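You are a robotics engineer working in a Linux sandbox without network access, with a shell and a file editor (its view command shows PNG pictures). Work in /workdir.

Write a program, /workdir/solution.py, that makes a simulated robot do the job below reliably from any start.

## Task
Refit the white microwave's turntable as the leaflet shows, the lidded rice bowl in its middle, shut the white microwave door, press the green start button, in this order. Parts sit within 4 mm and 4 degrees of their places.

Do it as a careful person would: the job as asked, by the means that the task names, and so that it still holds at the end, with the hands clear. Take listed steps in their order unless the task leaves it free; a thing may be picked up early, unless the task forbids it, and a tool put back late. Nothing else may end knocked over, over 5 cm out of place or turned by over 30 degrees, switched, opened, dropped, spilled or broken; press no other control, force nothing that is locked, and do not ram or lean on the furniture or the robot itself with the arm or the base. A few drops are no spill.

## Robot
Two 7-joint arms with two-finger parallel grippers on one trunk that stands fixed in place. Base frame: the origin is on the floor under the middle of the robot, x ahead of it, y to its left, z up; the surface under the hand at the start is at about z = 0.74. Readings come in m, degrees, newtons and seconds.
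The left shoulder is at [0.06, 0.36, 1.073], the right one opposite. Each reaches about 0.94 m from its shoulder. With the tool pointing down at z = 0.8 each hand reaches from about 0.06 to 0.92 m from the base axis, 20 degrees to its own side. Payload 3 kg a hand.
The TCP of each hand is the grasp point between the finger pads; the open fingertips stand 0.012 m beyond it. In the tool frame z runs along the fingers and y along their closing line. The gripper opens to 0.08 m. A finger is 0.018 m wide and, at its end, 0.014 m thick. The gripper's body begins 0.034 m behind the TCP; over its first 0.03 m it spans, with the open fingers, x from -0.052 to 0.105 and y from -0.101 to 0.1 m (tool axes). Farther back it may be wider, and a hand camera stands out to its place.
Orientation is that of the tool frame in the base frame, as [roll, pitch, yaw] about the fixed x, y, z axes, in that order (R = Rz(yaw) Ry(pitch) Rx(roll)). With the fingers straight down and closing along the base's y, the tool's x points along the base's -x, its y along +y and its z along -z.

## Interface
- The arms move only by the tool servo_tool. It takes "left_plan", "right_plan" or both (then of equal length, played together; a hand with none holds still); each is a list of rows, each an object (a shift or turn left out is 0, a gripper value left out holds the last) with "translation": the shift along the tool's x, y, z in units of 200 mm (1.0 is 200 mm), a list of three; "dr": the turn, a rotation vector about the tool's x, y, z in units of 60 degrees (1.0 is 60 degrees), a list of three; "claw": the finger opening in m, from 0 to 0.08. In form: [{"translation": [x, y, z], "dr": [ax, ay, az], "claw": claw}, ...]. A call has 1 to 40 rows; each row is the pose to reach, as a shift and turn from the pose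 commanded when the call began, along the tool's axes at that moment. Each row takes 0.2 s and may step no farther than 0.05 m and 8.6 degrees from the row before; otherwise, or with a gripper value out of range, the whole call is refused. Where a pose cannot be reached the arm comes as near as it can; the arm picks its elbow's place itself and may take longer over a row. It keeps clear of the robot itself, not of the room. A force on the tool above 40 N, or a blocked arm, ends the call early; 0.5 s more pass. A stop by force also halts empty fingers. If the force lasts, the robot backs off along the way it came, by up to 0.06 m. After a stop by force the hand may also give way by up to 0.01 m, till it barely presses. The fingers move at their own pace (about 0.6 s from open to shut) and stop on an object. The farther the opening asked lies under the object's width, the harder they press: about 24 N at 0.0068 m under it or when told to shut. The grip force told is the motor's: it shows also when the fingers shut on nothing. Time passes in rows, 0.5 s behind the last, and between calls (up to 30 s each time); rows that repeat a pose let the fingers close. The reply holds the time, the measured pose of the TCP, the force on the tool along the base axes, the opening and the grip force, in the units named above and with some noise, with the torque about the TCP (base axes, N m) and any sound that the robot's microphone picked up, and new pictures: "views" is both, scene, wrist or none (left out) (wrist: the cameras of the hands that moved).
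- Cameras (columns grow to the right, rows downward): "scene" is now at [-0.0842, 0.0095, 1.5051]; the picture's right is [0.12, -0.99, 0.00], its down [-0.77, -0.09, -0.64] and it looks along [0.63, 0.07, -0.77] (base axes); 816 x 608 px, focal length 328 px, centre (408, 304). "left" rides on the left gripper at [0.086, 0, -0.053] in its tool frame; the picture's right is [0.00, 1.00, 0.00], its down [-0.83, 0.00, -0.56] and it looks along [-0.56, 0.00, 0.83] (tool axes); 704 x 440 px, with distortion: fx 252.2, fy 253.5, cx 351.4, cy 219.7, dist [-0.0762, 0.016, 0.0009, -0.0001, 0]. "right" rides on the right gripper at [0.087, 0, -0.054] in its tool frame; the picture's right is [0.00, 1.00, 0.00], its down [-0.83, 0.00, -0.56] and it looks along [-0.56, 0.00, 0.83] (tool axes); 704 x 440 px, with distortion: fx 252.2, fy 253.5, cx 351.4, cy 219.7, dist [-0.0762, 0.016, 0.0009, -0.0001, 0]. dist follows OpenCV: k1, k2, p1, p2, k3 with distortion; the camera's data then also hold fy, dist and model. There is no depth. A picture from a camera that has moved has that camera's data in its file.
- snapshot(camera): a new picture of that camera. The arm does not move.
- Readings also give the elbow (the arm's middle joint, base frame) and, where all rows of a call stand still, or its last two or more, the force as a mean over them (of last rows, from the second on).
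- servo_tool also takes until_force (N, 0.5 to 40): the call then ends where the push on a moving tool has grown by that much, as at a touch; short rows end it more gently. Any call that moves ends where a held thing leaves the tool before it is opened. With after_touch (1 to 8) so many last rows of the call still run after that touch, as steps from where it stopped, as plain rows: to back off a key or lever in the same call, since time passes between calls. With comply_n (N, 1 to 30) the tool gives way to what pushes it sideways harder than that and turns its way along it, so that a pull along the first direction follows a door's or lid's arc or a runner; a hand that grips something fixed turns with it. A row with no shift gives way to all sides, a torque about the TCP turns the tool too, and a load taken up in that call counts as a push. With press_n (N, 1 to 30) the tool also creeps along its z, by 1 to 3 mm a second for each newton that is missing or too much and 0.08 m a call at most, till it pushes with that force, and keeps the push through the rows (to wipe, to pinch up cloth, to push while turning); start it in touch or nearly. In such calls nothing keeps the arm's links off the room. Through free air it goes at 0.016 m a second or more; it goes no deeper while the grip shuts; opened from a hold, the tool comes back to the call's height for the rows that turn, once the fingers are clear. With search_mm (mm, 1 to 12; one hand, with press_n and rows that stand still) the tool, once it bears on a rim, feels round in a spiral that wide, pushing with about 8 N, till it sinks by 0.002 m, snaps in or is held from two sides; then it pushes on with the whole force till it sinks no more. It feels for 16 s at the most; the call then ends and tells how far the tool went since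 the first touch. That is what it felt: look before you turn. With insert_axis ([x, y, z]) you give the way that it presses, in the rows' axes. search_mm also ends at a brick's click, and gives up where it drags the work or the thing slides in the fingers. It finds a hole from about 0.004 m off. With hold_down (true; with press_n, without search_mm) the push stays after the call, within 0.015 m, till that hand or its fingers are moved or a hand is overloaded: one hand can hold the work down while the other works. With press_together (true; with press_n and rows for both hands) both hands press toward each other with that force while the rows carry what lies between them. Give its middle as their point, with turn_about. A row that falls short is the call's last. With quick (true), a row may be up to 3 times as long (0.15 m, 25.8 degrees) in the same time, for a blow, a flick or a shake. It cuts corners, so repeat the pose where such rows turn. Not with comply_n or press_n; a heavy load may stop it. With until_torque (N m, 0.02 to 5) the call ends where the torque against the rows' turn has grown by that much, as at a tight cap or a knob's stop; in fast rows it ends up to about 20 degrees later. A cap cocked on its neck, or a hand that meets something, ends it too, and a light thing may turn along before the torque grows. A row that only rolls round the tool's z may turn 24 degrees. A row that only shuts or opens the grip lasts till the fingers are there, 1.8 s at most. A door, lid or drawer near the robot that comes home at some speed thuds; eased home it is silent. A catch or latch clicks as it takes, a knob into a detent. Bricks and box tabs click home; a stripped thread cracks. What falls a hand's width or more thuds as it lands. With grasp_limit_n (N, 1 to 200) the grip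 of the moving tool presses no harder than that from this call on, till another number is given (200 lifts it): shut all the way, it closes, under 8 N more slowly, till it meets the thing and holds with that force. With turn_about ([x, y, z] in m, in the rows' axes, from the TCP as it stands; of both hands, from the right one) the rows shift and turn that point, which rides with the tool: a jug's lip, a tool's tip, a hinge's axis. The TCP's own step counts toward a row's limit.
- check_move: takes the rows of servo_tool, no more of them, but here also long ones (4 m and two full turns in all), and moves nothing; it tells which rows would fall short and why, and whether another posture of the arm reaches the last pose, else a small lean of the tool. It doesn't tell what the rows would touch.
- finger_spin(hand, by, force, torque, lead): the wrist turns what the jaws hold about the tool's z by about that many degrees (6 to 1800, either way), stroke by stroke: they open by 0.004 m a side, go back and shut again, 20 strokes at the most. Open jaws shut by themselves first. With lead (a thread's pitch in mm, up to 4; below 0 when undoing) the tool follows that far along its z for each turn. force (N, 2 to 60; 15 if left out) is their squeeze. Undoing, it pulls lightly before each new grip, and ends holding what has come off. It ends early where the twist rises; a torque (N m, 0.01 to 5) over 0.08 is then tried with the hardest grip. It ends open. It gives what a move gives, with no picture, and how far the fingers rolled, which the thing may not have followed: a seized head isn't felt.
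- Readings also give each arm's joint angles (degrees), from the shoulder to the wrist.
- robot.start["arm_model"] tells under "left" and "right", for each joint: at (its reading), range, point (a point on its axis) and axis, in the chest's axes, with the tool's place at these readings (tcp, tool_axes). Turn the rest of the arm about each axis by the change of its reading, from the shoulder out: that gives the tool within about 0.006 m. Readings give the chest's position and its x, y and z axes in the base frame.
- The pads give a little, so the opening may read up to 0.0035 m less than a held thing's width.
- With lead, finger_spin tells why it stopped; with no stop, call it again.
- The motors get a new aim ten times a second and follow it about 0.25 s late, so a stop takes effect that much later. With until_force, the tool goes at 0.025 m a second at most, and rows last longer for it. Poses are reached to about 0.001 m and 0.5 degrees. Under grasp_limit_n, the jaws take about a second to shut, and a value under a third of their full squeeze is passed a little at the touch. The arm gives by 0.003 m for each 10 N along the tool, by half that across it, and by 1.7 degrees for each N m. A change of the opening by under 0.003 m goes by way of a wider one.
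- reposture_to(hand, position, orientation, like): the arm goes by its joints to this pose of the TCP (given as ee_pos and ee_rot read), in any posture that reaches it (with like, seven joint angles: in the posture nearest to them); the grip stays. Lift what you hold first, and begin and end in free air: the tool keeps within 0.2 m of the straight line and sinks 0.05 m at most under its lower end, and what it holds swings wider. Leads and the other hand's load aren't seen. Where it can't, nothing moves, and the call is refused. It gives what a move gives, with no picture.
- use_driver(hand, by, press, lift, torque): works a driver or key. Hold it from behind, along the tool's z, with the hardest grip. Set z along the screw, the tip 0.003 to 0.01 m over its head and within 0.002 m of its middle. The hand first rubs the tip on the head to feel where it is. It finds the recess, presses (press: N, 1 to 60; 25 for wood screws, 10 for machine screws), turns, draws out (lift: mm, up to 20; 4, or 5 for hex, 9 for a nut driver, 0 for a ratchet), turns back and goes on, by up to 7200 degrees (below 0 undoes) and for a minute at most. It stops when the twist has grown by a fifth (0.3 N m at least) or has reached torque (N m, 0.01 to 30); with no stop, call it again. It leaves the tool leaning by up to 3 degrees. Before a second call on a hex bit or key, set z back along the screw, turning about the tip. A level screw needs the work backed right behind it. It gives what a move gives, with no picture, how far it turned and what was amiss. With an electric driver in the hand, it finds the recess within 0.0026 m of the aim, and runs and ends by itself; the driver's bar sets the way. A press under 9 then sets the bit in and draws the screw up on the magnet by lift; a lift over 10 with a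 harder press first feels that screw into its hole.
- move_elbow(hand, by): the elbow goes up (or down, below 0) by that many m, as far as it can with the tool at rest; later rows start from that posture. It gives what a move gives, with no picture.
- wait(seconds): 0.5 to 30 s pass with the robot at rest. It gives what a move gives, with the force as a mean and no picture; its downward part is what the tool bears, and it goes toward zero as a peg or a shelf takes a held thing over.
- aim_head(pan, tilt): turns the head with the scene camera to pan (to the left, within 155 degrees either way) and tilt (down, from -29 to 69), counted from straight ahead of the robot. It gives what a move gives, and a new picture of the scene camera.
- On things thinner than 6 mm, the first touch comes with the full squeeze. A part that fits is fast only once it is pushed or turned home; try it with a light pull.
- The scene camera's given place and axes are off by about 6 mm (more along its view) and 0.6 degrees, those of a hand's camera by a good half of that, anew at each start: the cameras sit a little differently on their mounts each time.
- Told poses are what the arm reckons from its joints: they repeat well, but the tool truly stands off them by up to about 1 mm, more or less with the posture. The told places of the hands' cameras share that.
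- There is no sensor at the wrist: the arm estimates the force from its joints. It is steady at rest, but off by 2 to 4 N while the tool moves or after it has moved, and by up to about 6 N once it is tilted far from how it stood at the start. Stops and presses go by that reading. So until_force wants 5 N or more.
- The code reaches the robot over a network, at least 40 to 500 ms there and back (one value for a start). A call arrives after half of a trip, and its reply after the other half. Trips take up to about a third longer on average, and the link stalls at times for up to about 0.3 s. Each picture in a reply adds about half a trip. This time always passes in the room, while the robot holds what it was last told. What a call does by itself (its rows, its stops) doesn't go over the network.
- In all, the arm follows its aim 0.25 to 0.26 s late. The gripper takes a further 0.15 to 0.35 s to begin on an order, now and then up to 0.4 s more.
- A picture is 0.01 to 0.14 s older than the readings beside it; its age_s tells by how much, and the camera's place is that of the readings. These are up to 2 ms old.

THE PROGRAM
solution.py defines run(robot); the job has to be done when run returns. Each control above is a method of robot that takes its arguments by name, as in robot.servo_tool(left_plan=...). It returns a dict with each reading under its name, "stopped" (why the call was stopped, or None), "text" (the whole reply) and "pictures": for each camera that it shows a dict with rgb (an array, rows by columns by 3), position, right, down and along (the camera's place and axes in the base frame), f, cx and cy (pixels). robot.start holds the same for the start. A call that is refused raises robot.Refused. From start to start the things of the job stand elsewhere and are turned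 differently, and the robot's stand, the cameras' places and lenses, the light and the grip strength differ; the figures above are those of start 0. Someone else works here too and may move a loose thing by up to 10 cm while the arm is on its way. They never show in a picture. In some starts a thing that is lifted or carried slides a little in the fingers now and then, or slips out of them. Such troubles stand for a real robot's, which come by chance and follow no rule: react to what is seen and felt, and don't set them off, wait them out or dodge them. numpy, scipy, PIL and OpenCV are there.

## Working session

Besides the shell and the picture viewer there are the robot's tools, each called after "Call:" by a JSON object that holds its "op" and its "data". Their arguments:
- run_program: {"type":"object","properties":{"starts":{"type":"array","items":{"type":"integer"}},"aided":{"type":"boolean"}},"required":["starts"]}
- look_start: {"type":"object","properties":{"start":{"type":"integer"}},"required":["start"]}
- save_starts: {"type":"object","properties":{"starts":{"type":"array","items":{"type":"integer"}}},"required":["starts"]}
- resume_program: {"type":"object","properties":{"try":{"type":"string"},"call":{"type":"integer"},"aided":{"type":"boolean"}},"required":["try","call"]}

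Start 0 reads:
t: 0.0
left_ee_pos: [0.6052, 0.295, 1.1216]
left_ee_rot: [180.0, 0.0, -180.0]
left_wrist_force: [0.0, 0.0, 0.0]
left_wrist_torque: [0.0, 0.0, 0.0]
left_opening: 0.08
left_grip_force: 0.0
left_joint angles: [1.7, -1.7, 5.0, 113.0, 0.2, 68.7, 6.6]
left_elbow: [0.133, 0.3508, 1.3911]
right_ee_pos: [0.539, -0.182, 1.061]
right_ee_rot: [-180.0, 0.0, 179.9]
right_wrist_force: [0.0, 0.0, 0.0]
right_wrist_torque: [0.0, 0.0, 0.0]
right_opening: 0.08
right_grip_force: 0.0
right_joint angles: [15.0, -5.6, 5.3, 126.6, 0.6, 58.9, 20.0]
right_elbow: [0.1071, -0.3391, 1.3951]
chest position: [-0.0, 0.0, 1.0729]
chest axes: [[1.0, -0.0002, 0.0], [0.0002, 1.0, 0.0], [0.0, 0.0, 1.0]]
head pan, tilt: [6.8, 50.4]
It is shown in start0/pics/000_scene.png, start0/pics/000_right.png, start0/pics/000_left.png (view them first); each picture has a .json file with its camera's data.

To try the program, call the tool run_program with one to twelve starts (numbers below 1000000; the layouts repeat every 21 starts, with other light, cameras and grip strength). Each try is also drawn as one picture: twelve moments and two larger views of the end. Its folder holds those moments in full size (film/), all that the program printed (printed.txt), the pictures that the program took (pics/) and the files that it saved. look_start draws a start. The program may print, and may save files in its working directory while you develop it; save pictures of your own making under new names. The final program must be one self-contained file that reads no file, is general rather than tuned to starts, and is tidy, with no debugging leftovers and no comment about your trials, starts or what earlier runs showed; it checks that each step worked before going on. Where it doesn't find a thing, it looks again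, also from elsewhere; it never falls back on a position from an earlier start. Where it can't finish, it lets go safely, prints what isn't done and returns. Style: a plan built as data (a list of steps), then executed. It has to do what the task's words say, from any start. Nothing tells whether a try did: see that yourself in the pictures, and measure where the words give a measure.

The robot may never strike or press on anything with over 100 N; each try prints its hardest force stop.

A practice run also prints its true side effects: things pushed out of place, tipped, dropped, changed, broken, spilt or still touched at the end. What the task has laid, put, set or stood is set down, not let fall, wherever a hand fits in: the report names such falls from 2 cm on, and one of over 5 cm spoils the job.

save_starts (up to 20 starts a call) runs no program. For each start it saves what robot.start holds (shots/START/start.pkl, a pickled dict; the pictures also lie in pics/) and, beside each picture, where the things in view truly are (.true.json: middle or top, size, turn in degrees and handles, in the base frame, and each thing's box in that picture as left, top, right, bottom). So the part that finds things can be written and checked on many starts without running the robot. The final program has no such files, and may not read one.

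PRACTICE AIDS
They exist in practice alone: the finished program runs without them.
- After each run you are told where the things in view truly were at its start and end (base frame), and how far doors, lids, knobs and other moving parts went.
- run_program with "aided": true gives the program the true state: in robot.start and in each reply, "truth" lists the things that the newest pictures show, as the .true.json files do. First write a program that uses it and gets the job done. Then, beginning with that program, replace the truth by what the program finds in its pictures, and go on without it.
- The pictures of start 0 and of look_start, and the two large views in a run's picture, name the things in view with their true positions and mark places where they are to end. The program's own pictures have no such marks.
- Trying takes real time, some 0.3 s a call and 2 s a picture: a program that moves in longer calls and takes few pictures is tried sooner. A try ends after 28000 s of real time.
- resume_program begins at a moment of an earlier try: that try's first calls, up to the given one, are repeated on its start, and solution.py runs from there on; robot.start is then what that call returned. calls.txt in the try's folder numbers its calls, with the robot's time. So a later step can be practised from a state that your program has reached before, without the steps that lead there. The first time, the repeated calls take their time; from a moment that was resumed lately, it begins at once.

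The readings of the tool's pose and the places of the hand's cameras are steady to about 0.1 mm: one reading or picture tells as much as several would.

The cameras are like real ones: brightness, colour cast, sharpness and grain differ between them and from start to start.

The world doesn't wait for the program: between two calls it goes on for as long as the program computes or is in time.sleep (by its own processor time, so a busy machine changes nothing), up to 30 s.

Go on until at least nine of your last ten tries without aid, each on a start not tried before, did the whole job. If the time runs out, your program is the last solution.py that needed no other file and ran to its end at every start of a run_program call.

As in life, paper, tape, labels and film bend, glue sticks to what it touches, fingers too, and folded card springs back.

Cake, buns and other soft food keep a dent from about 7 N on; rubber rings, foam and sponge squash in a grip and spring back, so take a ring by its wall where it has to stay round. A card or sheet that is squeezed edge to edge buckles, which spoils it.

```bash
cd /workdir; ls -laR . | head -50; cat start0/pics/*.json; nproc; free -g; python3 -c "import cv2, numpy, scipy; print(cv2.__version__, numpy.__version__, scipy.__version__)"
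```

```text
.:
total 16
drwxr-xr-x  4 agent agent 4096 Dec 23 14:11 .
drwxr-xr-x 22 root  root  4096 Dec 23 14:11 ..
drwxr-xr-x  2 agent agent 4096 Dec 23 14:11 pics
drwxr-xr-x  3 agent agent 4096 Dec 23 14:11 start0

./pics:
total 8
drwxr-xr-x 2 agent agent 4096 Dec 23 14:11 .
drwxr-xr-x 4 agent agent 4096 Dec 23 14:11 ..

./start0:
total 12
drwxr-xr-x 3 agent agent 4096 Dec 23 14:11 .
drwxr-xr-x 4 agent agent 4096 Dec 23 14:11 ..
drwxr-xr-x 2 agent agent 4096 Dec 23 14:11 pics

./start0/pics:
total 1488
drwxr-xr-x 2 agent agent   4096 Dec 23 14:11 .
drwxr-xr-x 3 agent agent   4096 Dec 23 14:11 ..
-rw-r--r-- 1 agent agent    271 Jan  1  1970 000_left.json
-rw-r--r-- 1 agent agent 380646 Jan  1  1970 000_left.png
-rw-r--r-- 1 agent agent    274 Jan  1  1970 000_right.json
-rw-r--r-- 1 agent agent 467859 Jan  1  1970 000_right.png
-rw-r--r-- 1 agent agent    197 Jan  1  1970 000_scene.json
-rw-r--r-- 1 agent agent 648477 Jan  1  1970 000_scene.png
{"position": [0.518, 0.2945, 1.1746], "right": [-0.002, 1.0, 0.0006], "down": [0.8266, 0.0013, 0.5627], "along": [0.5627, 0.0017, -0.8266], "f": 252.2, "cx": 351.4, "cy": 219.7, "fy": 253.5, "dist": [-0.0762, 0.016, 0.0009, -0.0001, 0], "model": "radial", "age_s": 0.024}{"position": [0.4522, -0.1824, 1.1154], "right": [-0.0012, 1.0, 0.0008], "down": [0.8269, 0.0006, 0.5623], "along": [0.5623, 0.0013, -0.8269], "f": 252.2, "cx": 351.4, "cy": 219.7, "fy": 253.5, "dist": [-0.0762, 0.016, 0.0009, -0.0001, 0], "model": "radial", "age_s": 0.052}{"position": [-0.0842, 0.0095, 1.5051], "right": [0.1177, -0.9931, 0.0], "down": [-0.7653, -0.0907, -0.6373], "along": [0.6329, 0.075, -0.7706], "f": 328.0, "cx": 408.0, "cy": 304.0, "age_s": 0.04}2
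               total        used        free      shared  buff/cache   available
Mem:               3           0           3           0           0           3
Swap:              0           0           0
4.12.0 2.3.5 1.16.1
```

View /workdir/start0/pics/000_scene.png

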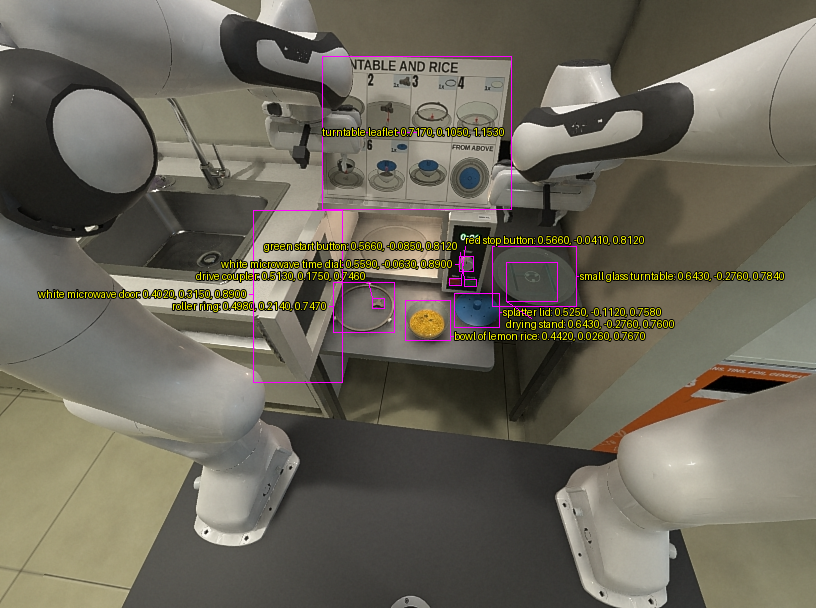

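View /workdir/start0/pics/000_right.png

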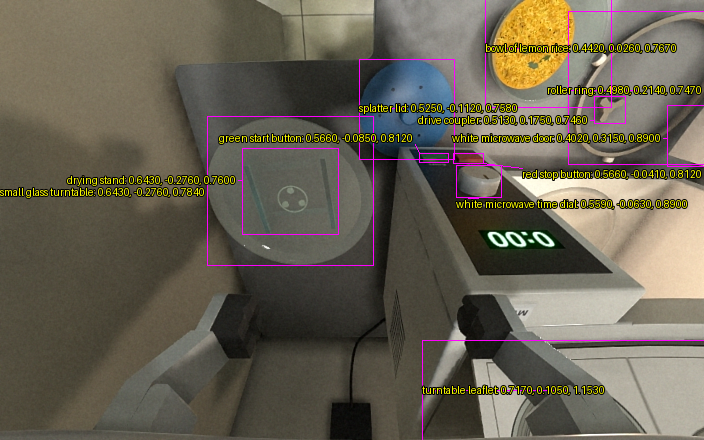

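View /workdir/start0/pics/000_left.png

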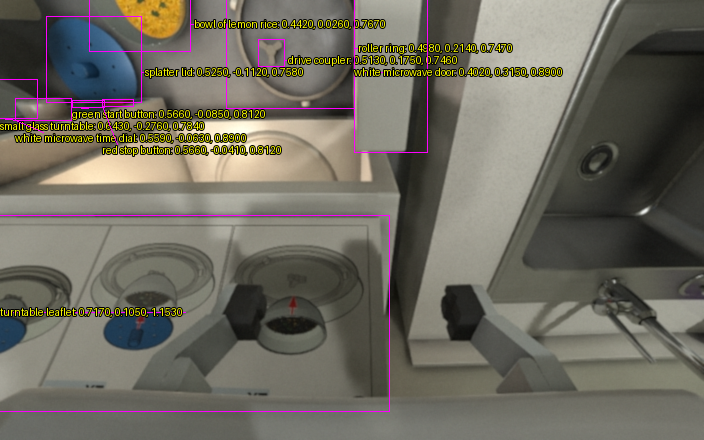

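Call:
{"op": "save_starts", "data": {"starts": [0,1,2,3,4,5,6,7,8,9,10,11,12,13,14,15,16,17,18,19]}}

```text
shots/0: start.pkl, pics/000_scene.true.json, pics/000_right.true.json, pics/000_left.true.json
shots/1: start.pkl, pics/000_scene.true.json, pics/000_right.true.json, pics/000_left.true.json
shots/2: start.pkl, pics/000_scene.true.json, pics/000_right.true.json, pics/000_left.true.json
shots/3: start.pkl, pics/000_scene.true.json, pics/000_right.true.json, pics/000_left.true.json
shots/4: start.pkl, pics/000_scene.true.json, pics/000_right.true.json, pics/000_left.true.json
shots/5: start.pkl, pics/000_scene.true.json, pics/000_right.true.json, pics/000_left.true.json
shots/6: start.pkl, pics/000_scene.true.json, pics/000_right.true.json, pics/000_left.true.json
shots/7: start.pkl, pics/000_scene.true.json, pics/000_right.true.json, pics/000_left.true.json
shots/8: start.pkl, pics/000_scene.true.json, pics/000_right.true.json, pics/000_left.true.json
shots/9: start.pkl, pics/000_scene.true.json, pics/000_right.true.json, pics/000_left.true.json
shots/10: start.pkl, pics/000_scene.true.json, pics/000_right.true.json, pics/000_left.true.json
shots/11: start.pkl, pics/000_scene.true.json, pics/000_right.true.json, pics/000_left.true.json
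shots/12: start.pkl, pics/000_scene.true.json, pics/000_right.true.json, pics/000_left.true.json
shots/13: start.pkl, pics/000_scene.true.json, pics/000_right.true.json, pics/000_left.true.json
shots/14: start.pkl, pics/000_scene.true.json, pics/000_right.true.json, pics/000_left.true.json
shots/15: start.pkl, pics/000_scene.true.json, pics/000_right.true.json, pics/000_left.true.json
shots/16: start.pkl, pics/000_scene.true.json, pics/000_right.true.json, pics/000_left.true.json
shots/17: start.pkl, pics/000_scene.true.json, pics/000_right.true.json, pics/000_left.true.json
shots/18: start.pkl, pics/000_scene.true.json, pics/000_right.true.json, pics/000_left.true.json
shots/19: start.pkl, pics/000_scene.true.json, pics/000_right.true.json, pics/000_left.true.json
```

Call:
{"op": "save_starts", "data": {"starts": [20,21,22]}}

```text
shots/20: start.pkl, pics/000_scene.true.json, pics/000_right.true.json, pics/000_left.true.json
shots/21: start.pkl, pics/000_scene.true.json, pics/000_right.true.json, pics/000_left.true.json
shots/22: start.pkl, pics/000_scene.true.json, pics/000_right.true.json, pics/000_left.true.json
```

```bash
cd /workdir; ls shots/0 shots/0/pics; cat shots/0/pics/000_scene.true.json; echo; python3 -c "
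import pickle
d=pickle.load(open('shots/0/start.pkl','rb'))
for k,v in d.items():
    if k=='pictures':
        for c,p in v.items(): print(c,{a:(b if a!='rgb' else b.shape) for a,b in p.items()})
    else: print(k,v)
"
```

```text
shots/0:
pics
start.pkl

shots/0/pics:
000_left.json
000_left.png
000_left.true.json
000_right.json
000_right.png
000_right.true.json
000_scene.json
000_scene.png
000_scene.true.json
{"time_s": 0.0, "things": [{"name": "roller ring", "centre": [0.498, 0.214, 0.747], "size": [0.175, 0.183, 0.014], "yaw": -86.0, "tilt": 0, "foot_top_z": [0.74, 0.754], "box": [333, 282, 394, 332]}, {"name": "small glass turntable", "centre": [0.643, -0.276, 0.784], "size": [0.245, 0.245, 0.022], "yaw": -85.0, "tilt": 0, "foot_top_z": [0.773, 0.795], "box": [492, 246, 576, 306]}, {"name": "bowl of lemon rice", "centre": [0.442, 0.026, 0.767], "size": [0.121, 0.121, 0.055], "yaw": -90.0, "tilt": 0, "foot_top_z": [0.74, 0.795], "box": [405, 300, 450, 340]}, {"name": "splatter lid", "centre": [0.525, -0.112, 0.758], "size": [0.128, 0.128, 0.036], "yaw": -85.0, "tilt": 0, "foot_top_z": [0.74, 0.776], "box": [454, 293, 499, 327]}, {"name": "drive coupler", "centre": [0.513, 0.175, 0.746], "size": [0.035, 0.032, 0.012], "yaw": -93.0, "tilt": 0, "foot_top_z": [0.74, 0.752], "box": [372, 298, 384, 308]}, {"name": "white microwave door", "centre": [0.402, 0.315, 0.89], "handles": [[0.265, 0.364, 0.89]], "moves": "turns", "axis": [0.0, 0.0, -1.0], "pivot": [0.57, 0.328, 0.88], "now": 90.0, "shut_open": [0.0, 90.0], "box": [253, 210, 342, 382]}, {"name": "green start button", "centre": [0.566, -0.085, 0.812], "handles": [[0.562, -0.085, 0.812]], "moves": "slides", "axis": [1.0, 0.0, 0.0], "now": -0.0, "shut_open": [0.0, 0.003], "box": [464, 279, 476, 286]}, {"name": "white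 microwave time dial", "centre": [0.559, -0.063, 0.89], "handles": [[0.556, -0.063, 0.89]], "moves": "turns", "axis": [1.0, 0.0, 0.0], "pivot": [0.568, -0.063, 0.89], "now": 0.0, "shut_open": [0.0, 300.0], "box": [459, 256, 473, 271]}, {"name": "turntable leaflet", "centre": [0.717, 0.105, 1.153], "size": [0.42, 0.193, 0.265], "yaw": -90.0, "tilt": 0, "foot_top_z": [1.02, 1.285], "box": [322, 56, 511, 209]}, {"name": "red stop button", "centre": [0.566, -0.041, 0.812], "handles": [[0.562, -0.041, 0.812]], "moves": "slides", "axis": [1.0, 0.0, 0.0], "now": -0.0, "shut_open": [0.0, 0.003], "box": [449, 278, 461, 285]}, {"name": "drying stand", "centre": [0.643, -0.276, 0.76], "size": [0.122, 0.124, 0.04], "yaw": -85.0, "tilt": 0, "foot_top_z": [0.74, 0.78], "box": [506, 262, 557, 301]}]}
stopped None
text t: 0.0
left_ee_pos: [0.6052, 0.295, 1.1216]
left_ee_rot: [180.0, 0.0, -180.0]
left_wrist_force: [0.0, 0.0, 0.0]
left_wrist_torque: [0.0, 0.0, 0.0]
left_opening: 0.08
left_grip_force: 0.0
left_joint angles: [1.7, -1.7, 5.0, 113.0, 0.2, 68.7, 6.6]
left_elbow: [0.133, 0.3508, 1.3911]
right_ee_pos: [0.539, -0.182, 1.061]
right_ee_rot: [-180.0, 0.0, 179.9]
right_wrist_force: [0.0, 0.0, 0.0]
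right_wrist_torque: [0.0, 0.0, 0.0]
right_opening: 0.08
right_grip_force: 0.0
right_joint angles: [15.0, -5.6, 5.3, 126.6, 0.6, 58.9, 20.0]
right_elbow: [0.1071, -0.3391, 1.3951]
chest position: [-0.0, 0.0, 1.0729]
chest axes: [[1.0, -0.0002, 0.0], [0.0002, 1.0, 0.0], [0.0, 0.0, 1.0]]
head pan, tilt: [6.8, 50.4]
t 0.0
left_ee_pos [0.6052, 0.295, 1.1216]
left_ee_rot [180.0, 0.0, -180.0]
left_wrist_force [0.0, 0.0, 0.0]
left_wrist_torque [0.0, 0.0, 0.0]
left_opening 0.08
left_grip_force 0.0
left_joint angles [1.7, -1.7, 5.0, 113.0, 0.2, 68.7, 6.6]
left_elbow [0.133, 0.3508, 1.3911]
right_ee_pos [0.539, -0.182, 1.061]
right_ee_rot [-180.0, 0.0, 179.9]
right_wrist_force [0.0, 0.0, 0.0]
right_wrist_torque [0.0, 0.0, 0.0]
right_opening 0.08
right_grip_force 0.0
right_joint angles [15.0, -5.6, 5.3, 126.6, 0.6, 58.9, 20.0]
right_elbow [0.1071, -0.3391, 1.3951]
chest position [-0.0, 0.0, 1.0729]
chest axes [[1.0, -0.0002, 0.0], [0.0002, 1.0, 0.0], [0.0, 0.0, 1.0]]
head pan, tilt [6.8, 50.4]
scene {'position': array([-0.0842,  0.0095,  1.5051]), 'right': array([ 0.1177, -0.9931,  0.    ]), 'down': array([-0.7653, -0.0907, -0.6373]), 'along': array([ 0.6329,  0.075 , -0.7706]), 'f': 328.0, 'cx': 408.0, 'cy': 304.0, 'age_s': 0.04, 'rgb': (608, 816, 3)}
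right {'position': array([ 0.4522, -0.1824,  1.1154]), 'right': array([-1.2e-03,  1.0e+00,  8.0e-04]), 'down': array([8.269e-01, 6.000e-04, 5.623e-01]), 'along': array([ 0.5623,  0.0013, -0.8269]), 'f': 252.2, 'cx': 351.4, 'cy': 219.7, 'fy': 253.5, 'dist': array([-0.0762,  0.016 ,  0.0009, -0.0001,  0.    ]), 'model': 'radial', 'age_s': 0.052, 'rgb': (440, 704, 3)}
left {'position': array([0.518 , 0.2945, 1.1746]), 'right': array([-2.e-03,  1.e+00,  6.e-04]), 'down': array([0.8266, 0.0013, 0.5627]), 'along': array([ 0.5627,  0.0017, -0.8266]), 'f': 252.2, 'cx': 351.4, 'cy': 219.7, 'fy': 253.5, 'dist': array([-0.0762,  0.016 ,  0.0009, -0.0001,  0.    ]), 'model': 'radial', 'age_s': 0.024, 'rgb': (440, 704, 3)}
arm_model {'left': {'at': [1.69, -1.67, 5.03, 112.97, 0.15, 68.67, 6.64], 'range': [[-164.0, 164.0], [-99.0, 99.0], [-164.0, 164.0], [6.0, 174.0], [-164.0, 164.0], [-33.0, 179.0], [-209.0, 119.0]], 'point': [[0.06, 0.36, 0.0], [0.06, 0.36, 0.0], [0.0508, 0.3603, 0.3159], [0.1327, 0.3506, 0.3183], [0.5178, 0.3054, 0.2556], [0.5178, 0.3054, 0.2556], [0.6052, 0.2952, 0.1487]], 'axis': [[0.0, 0.0, -1.0], [0.0295, 0.9996, 0.0], [0.0292, -0.0009, -0.9996], [0.117, 0.9931, 0.0026], [-0.9254, 0.1081, 0.3632], [0.1161, 0.9932, 0.0001], [-0.0005, 0.0, 1.0]], 'slides': [False, False, False, False, False, False, False], 'tcp': [0.6053, 0.2952, 0.0487], 'tool_axes': [[-1.0, 0.0004, -0.0005], [0.0004, 1.0, 0.0], [0.0005, 0.0, -1.0]]}, 'right': {'at': [14.98, -5.57, 5.3, 126.62, 0.61, 58.93, 19.99], 'range': [[-164.0, 164.0], [-99.0, 99.0], [-164.0, 164.0], [6.0, 174.0], [-164.0, 164.0], [-33.0, 179.0], [-209.0, 119.0]], 'point': [[0.06, -0.36, 0.0], [0.06, -0.36, 0.0], [0.0304, -0.3679, 0.3145], [0.1074, -0.3394, 0.3225], [0.4563, -0.2119, 0.195], [0.4563, -0.2119, 0.195], [0.539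, -0.1819, 0.088]], 'axis': [[0.0, 0.0, 1.0], [-0.2584, 0.966, 0.0], [-0.0938, -0.0251, 0.9953], [-0.3462, 0.9381, -0.009], [0.8052, 0.2922, -0.516], [-0.341, 0.9401, 0.0002], [0.0, 0.0002, -1.0]], 'slides': [False, False, False, False, False, False, False], 'tcp': [0.539, -0.1818, -0.012], 'tool_axes': [[-1.0, 0.001, 0.0], [0.001, 1.0, 0.0002], [0.0, 0.0002, -1.0]]}}
```

View /workdir/shots/0/pics/000_scene.png

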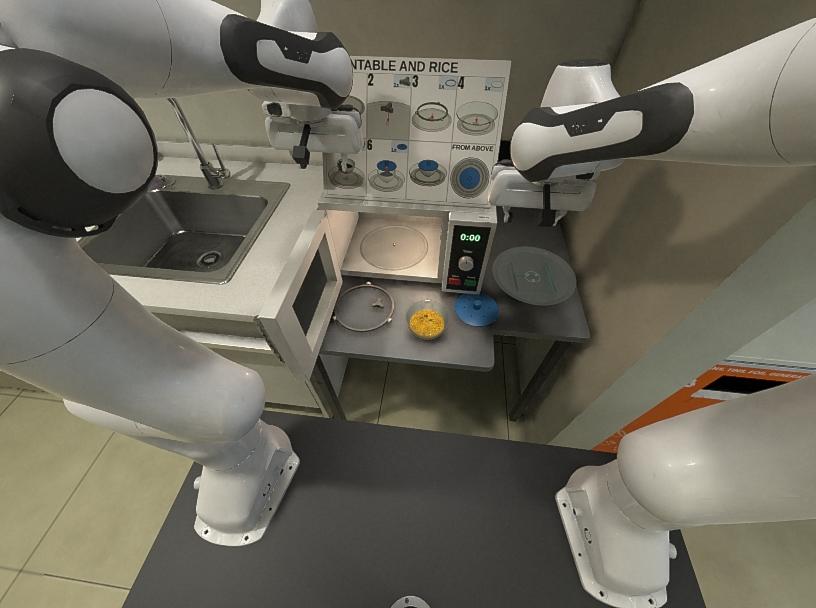

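```bash
cd /workdir; python3 -c "
import json,pickle
for s in range(23):
    th={}
    for c in ['scene','left','right']:
        for t in json.load(open(f'shots/{s}/pics/000_{c}.true.json'))['things']: th[t['name']]=t
    d=pickle.load(open(f'shots/{s}/start.pkl','rb'))
    print('==',s,d['left_ee_pos'],d['right_ee_pos'],d['chest position'],d['head pan, tilt'], d['pictures']['scene']['f'], d['pictures']['left']['f'])
    for n,t in th.items():
        print('   ',n,t['centre'],t.get('size',''),t.get('yaw',''),t.get('foot_top_z',''),t.get('handles',''),t.get('pivot',''),t.get('axis',''),t.get('now',''))
" > layouts.txt; head -75 layouts.txt
python3 -c "
from PIL import Image
for k in range(2):
    W=Image.new('RGB',(1600,1200))
    for i in range(12):
        s=k*12+i
        if s>22: break
        im=Image.open(f'shots/{s}/pics/000_scene.png').crop((208,20,608,420))
        W.paste(im,((i%4)*400,(i//4)*400))
    W.save(f'pics/mont{k}.png')
"
```

```text
== 0 [0.6052, 0.295, 1.1216] [0.539, -0.182, 1.061] [-0.0, 0.0, 1.0729] [6.8, 50.4] 328.0 252.2
    roller ring [0.498, 0.214, 0.747] [0.175, 0.183, 0.014] -86.0 [0.74, 0.754]    
    small glass turntable [0.643, -0.276, 0.784] [0.245, 0.245, 0.022] -85.0 [0.773, 0.795]    
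    bowl of lemon rice [0.442, 0.026, 0.767] [0.121, 0.121, 0.055] -90.0 [0.74, 0.795]    
    splatter lid [0.525, -0.112, 0.758] [0.128, 0.128, 0.036] -85.0 [0.74, 0.776]    
    drive coupler [0.513, 0.175, 0.746] [0.035, 0.032, 0.012] -93.0 [0.74, 0.752]    
    white microwave door [0.402, 0.315, 0.89]    [[0.265, 0.364, 0.89]] [0.57, 0.328, 0.88] [0.0, 0.0, -1.0] 90.0
    green start button [0.566, -0.085, 0.812]    [[0.562, -0.085, 0.812]]  [1.0, 0.0, 0.0] -0.0
    white microwave time dial [0.559, -0.063, 0.89]    [[0.556, -0.063, 0.89]] [0.568, -0.063, 0.89] [1.0, 0.0, 0.0] 0.0
    turntable leaflet [0.717, 0.105, 1.153] [0.42, 0.193, 0.265] -90.0 [1.02, 1.285]    
    red stop button [0.566, -0.041, 0.812]    [[0.562, -0.041, 0.812]]  [1.0, 0.0, 0.0] -0.0
    drying stand [0.643, -0.276, 0.76] [0.122, 0.124, 0.04] -85.0 [0.74, 0.78]    
== 1 [0.6053, 0.2498, 1.1225] [0.5962, -0.2311, 1.1131] [0.0, 0.0001, 1.0729] [6.0, 50.2] 334.5 252.2
    roller ring [0.495, 0.232, 0.747] [0.175, 0.183, 0.014] -84.0 [0.74, 0.754]    
    small glass turntable [0.638, -0.291, 0.784] [0.245, 0.245, 0.022] -93.0 [0.773, 0.795]    
    bowl of lemon rice [0.442, 0.026, 0.767] [0.121, 0.121, 0.055] -90.0 [0.74, 0.795]    
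    splatter lid [0.544, -0.112, 0.758] [0.128, 0.128, 0.036] -93.0 [0.74, 0.776]    
    drive coupler [0.533, 0.124, 0.746] [0.035, 0.032, 0.012] -86.0 [0.74, 0.752]    
    white microwave door [0.402, 0.315, 0.89]    [[0.265, 0.364, 0.89]] [0.57, 0.328, 0.88] [0.0, 0.0, -1.0] 90.0
    green start button [0.566, -0.085, 0.812]    [[0.562, -0.085, 0.812]]  [1.0, 0.0, 0.0] -0.0
    turntable leaflet [0.766, 0.098, 1.153] [0.42, 0.193, 0.265] -93.0 [1.02, 1.285]    
    white microwave time dial [0.559, -0.063, 0.89]    [[0.556, -0.063, 0.89]] [0.568, -0.063, 0.89] [1.0, 0.0, 0.0] 0.0
    red stop button [0.566, -0.041, 0.812]    [[0.562, -0.041, 0.812]]  [1.0, 0.0, 0.0] -0.0
    drying stand [0.638, -0.291, 0.76] [0.122, 0.124, 0.04] -93.0 [0.74, 0.78]    
== 2 [0.4943, 0.2625, 1.1168] [0.4869, -0.1872, 1.0368] [-0.0002, 0.0, 1.0731] [-1.7, 50.1] 332.5 252.2
    roller ring [0.539, 0.183, 0.747] [0.175, 0.183, 0.014] -85.0 [0.74, 0.754]    
    small glass turntable [0.673, -0.325, 0.784] [0.245, 0.245, 0.022] -84.0 [0.773, 0.795]    
    bowl of lemon rice [0.492, -0.024, 0.767] [0.121, 0.121, 0.055] -90.0 [0.74, 0.795]    
    splatter lid [0.553, -0.163, 0.758] [0.128, 0.128, 0.036] -84.0 [0.74, 0.776]    
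    drive coupler [0.559, 0.186, 0.746] [0.035, 0.032, 0.012] -98.0 [0.74, 0.752]    
    white microwave door [0.452, 0.265, 0.89]    [[0.315, 0.314, 0.89]] [0.62, 0.278, 0.88] [0.0, 0.0, -1.0] 90.0
    green start button [0.616, -0.135, 0.812]    [[0.612, -0.135, 0.812]]  [1.0, 0.0, 0.0] -0.0
    white microwave time dial [0.609, -0.113, 0.89]    [[0.606, -0.113, 0.89]] [0.618, -0.113, 0.89] [1.0, 0.0, 0.0] 0.0
    red stop button [0.616, -0.091, 0.812]    [[0.612, -0.091, 0.812]]  [1.0, 0.0, 0.0] -0.0
    turntable leaflet [0.792, 0.049, 1.153] [0.42, 0.193, 0.265] -91.0 [1.02, 1.285]    
    drying stand [0.673, -0.325, 0.76] [0.122, 0.124, 0.04] -84.0 [0.74, 0.78]    
== 3 [0.614, 0.253, 1.0677] [0.5603, -0.2195, 1.0531] [0.0001, 0.0001, 1.073] [1.6, 48.7] 423.4 252.2
    roller ring [0.524, 0.179, 0.747] [0.175, 0.183, 0.014] -78.0 [0.74, 0.754]    
    small glass turntable [0.67, -0.351, 0.784] [0.245, 0.245, 0.022] -97.0 [0.773, 0.795]    
    bowl of lemon rice [0.492, -0.024, 0.767] [0.121, 0.121, 0.055] -90.0 [0.74, 0.795]    
    splatter lid [0.589, -0.165, 0.758] [0.128, 0.128, 0.036] -97.0 [0.74, 0.776]    
    drive coupler [0.613, 0.028, 0.746] [0.035, 0.032, 0.012] -92.0 [0.74, 0.752]    
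    white microwave door [0.452, 0.265, 0.89]    [[0.315, 0.314, 0.89]] [0.62, 0.278, 0.88] [0.0, 0.0, -1.0] 90.0
    green start button [0.616, -0.135, 0.812]    [[0.612, -0.135, 0.812]]  [1.0, 0.0, 0.0] -0.0
    white microwave time dial [0.609, -0.113, 0.89]    [[0.606, -0.113, 0.89]] [0.618, -0.113, 0.89] [1.0, 0.0, 0.0] 0.0
    turntable leaflet [0.767, 0.055, 1.153] [0.42, 0.193, 0.265] -90.0 [1.02, 1.285]    
    red stop button [0.616, -0.091, 0.812]    [[0.612, -0.091, 0.812]]  [1.0, 0.0, 0.0] -0.0
    drying stand [0.67, -0.351, 0.76] [0.122, 0.124, 0.04] -97.0 [0.74, 0.78]    
== 4 [0.4638, 0.1424, 1.0254] [0.4934, -0.2636, 1.0643] [-0.0001, 0.0001, 1.073] [-0.8, 50.4] 402.8 252.2
    roller ring [0.552, 0.161, 0.747] [0.175, 0.183, 0.014] -84.0 [0.74, 0.754]    
    small glass turntable [0.658, -0.345, 0.784] [0.245, 0.245, 0.022] -93.0 [0.773, 0.795]    
    bowl of lemon rice [0.492, -0.024, 0.767] [0.121, 0.121, 0.055] -90.0 [0.74, 0.795]    
    splatter lid [0.564, -0.166, 0.758] [0.128, 0.128, 0.036] -93.0 [0.74, 0.776]    
    drive coupler [0.602, 0.0, 0.746] [0.035, 0.032, 0.012] -73.0 [0.74, 0.752]    
    white microwave door [0.452, 0.265, 0.89]    [[0.315, 0.314, 0.89]] [0.62, 0.278, 0.88] [0.0, 0.0, -1.0] 90.0
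    green start button [0.616, -0.135, 0.812]    [[0.612, -0.135, 0.812]]  [1.0, 0.0, 0.0] -0.0
    white microwave time dial [0.609, -0.113, 0.89]    [[0.606, -0.113, 0.89]] [0.618, -0.113, 0.89] [1.0, 0.0, 0.0] 0.0
    turntable leaflet [0.769, 0.049, 1.153] [0.42, 0.193, 0.265] -92.0 [1.02, 1.285]    
    red stop button [0.616, -0.091, 0.812]    [[0.612, -0.091, 0.812]]  [1.0, 0.0, 0.0] -0.0
    drying stand [0.658, -0.345, 0.76] [0.122, 0.124, 0.04] -93.0 [0.74, 0.78]    Traceback (most recent call last):
  File "<string>", line 8, in <module>
    print('==',s,d['left_ee_pos'],d['right_ee_pos'],d['chest position'],d['head pan, tilt'], d['pictures']['scene']['f'], d['pictures']['left']['f'])
                                                                        ~^^^^^^^^^^^^^^^^^^
KeyError: 'head pan, tilt'
```

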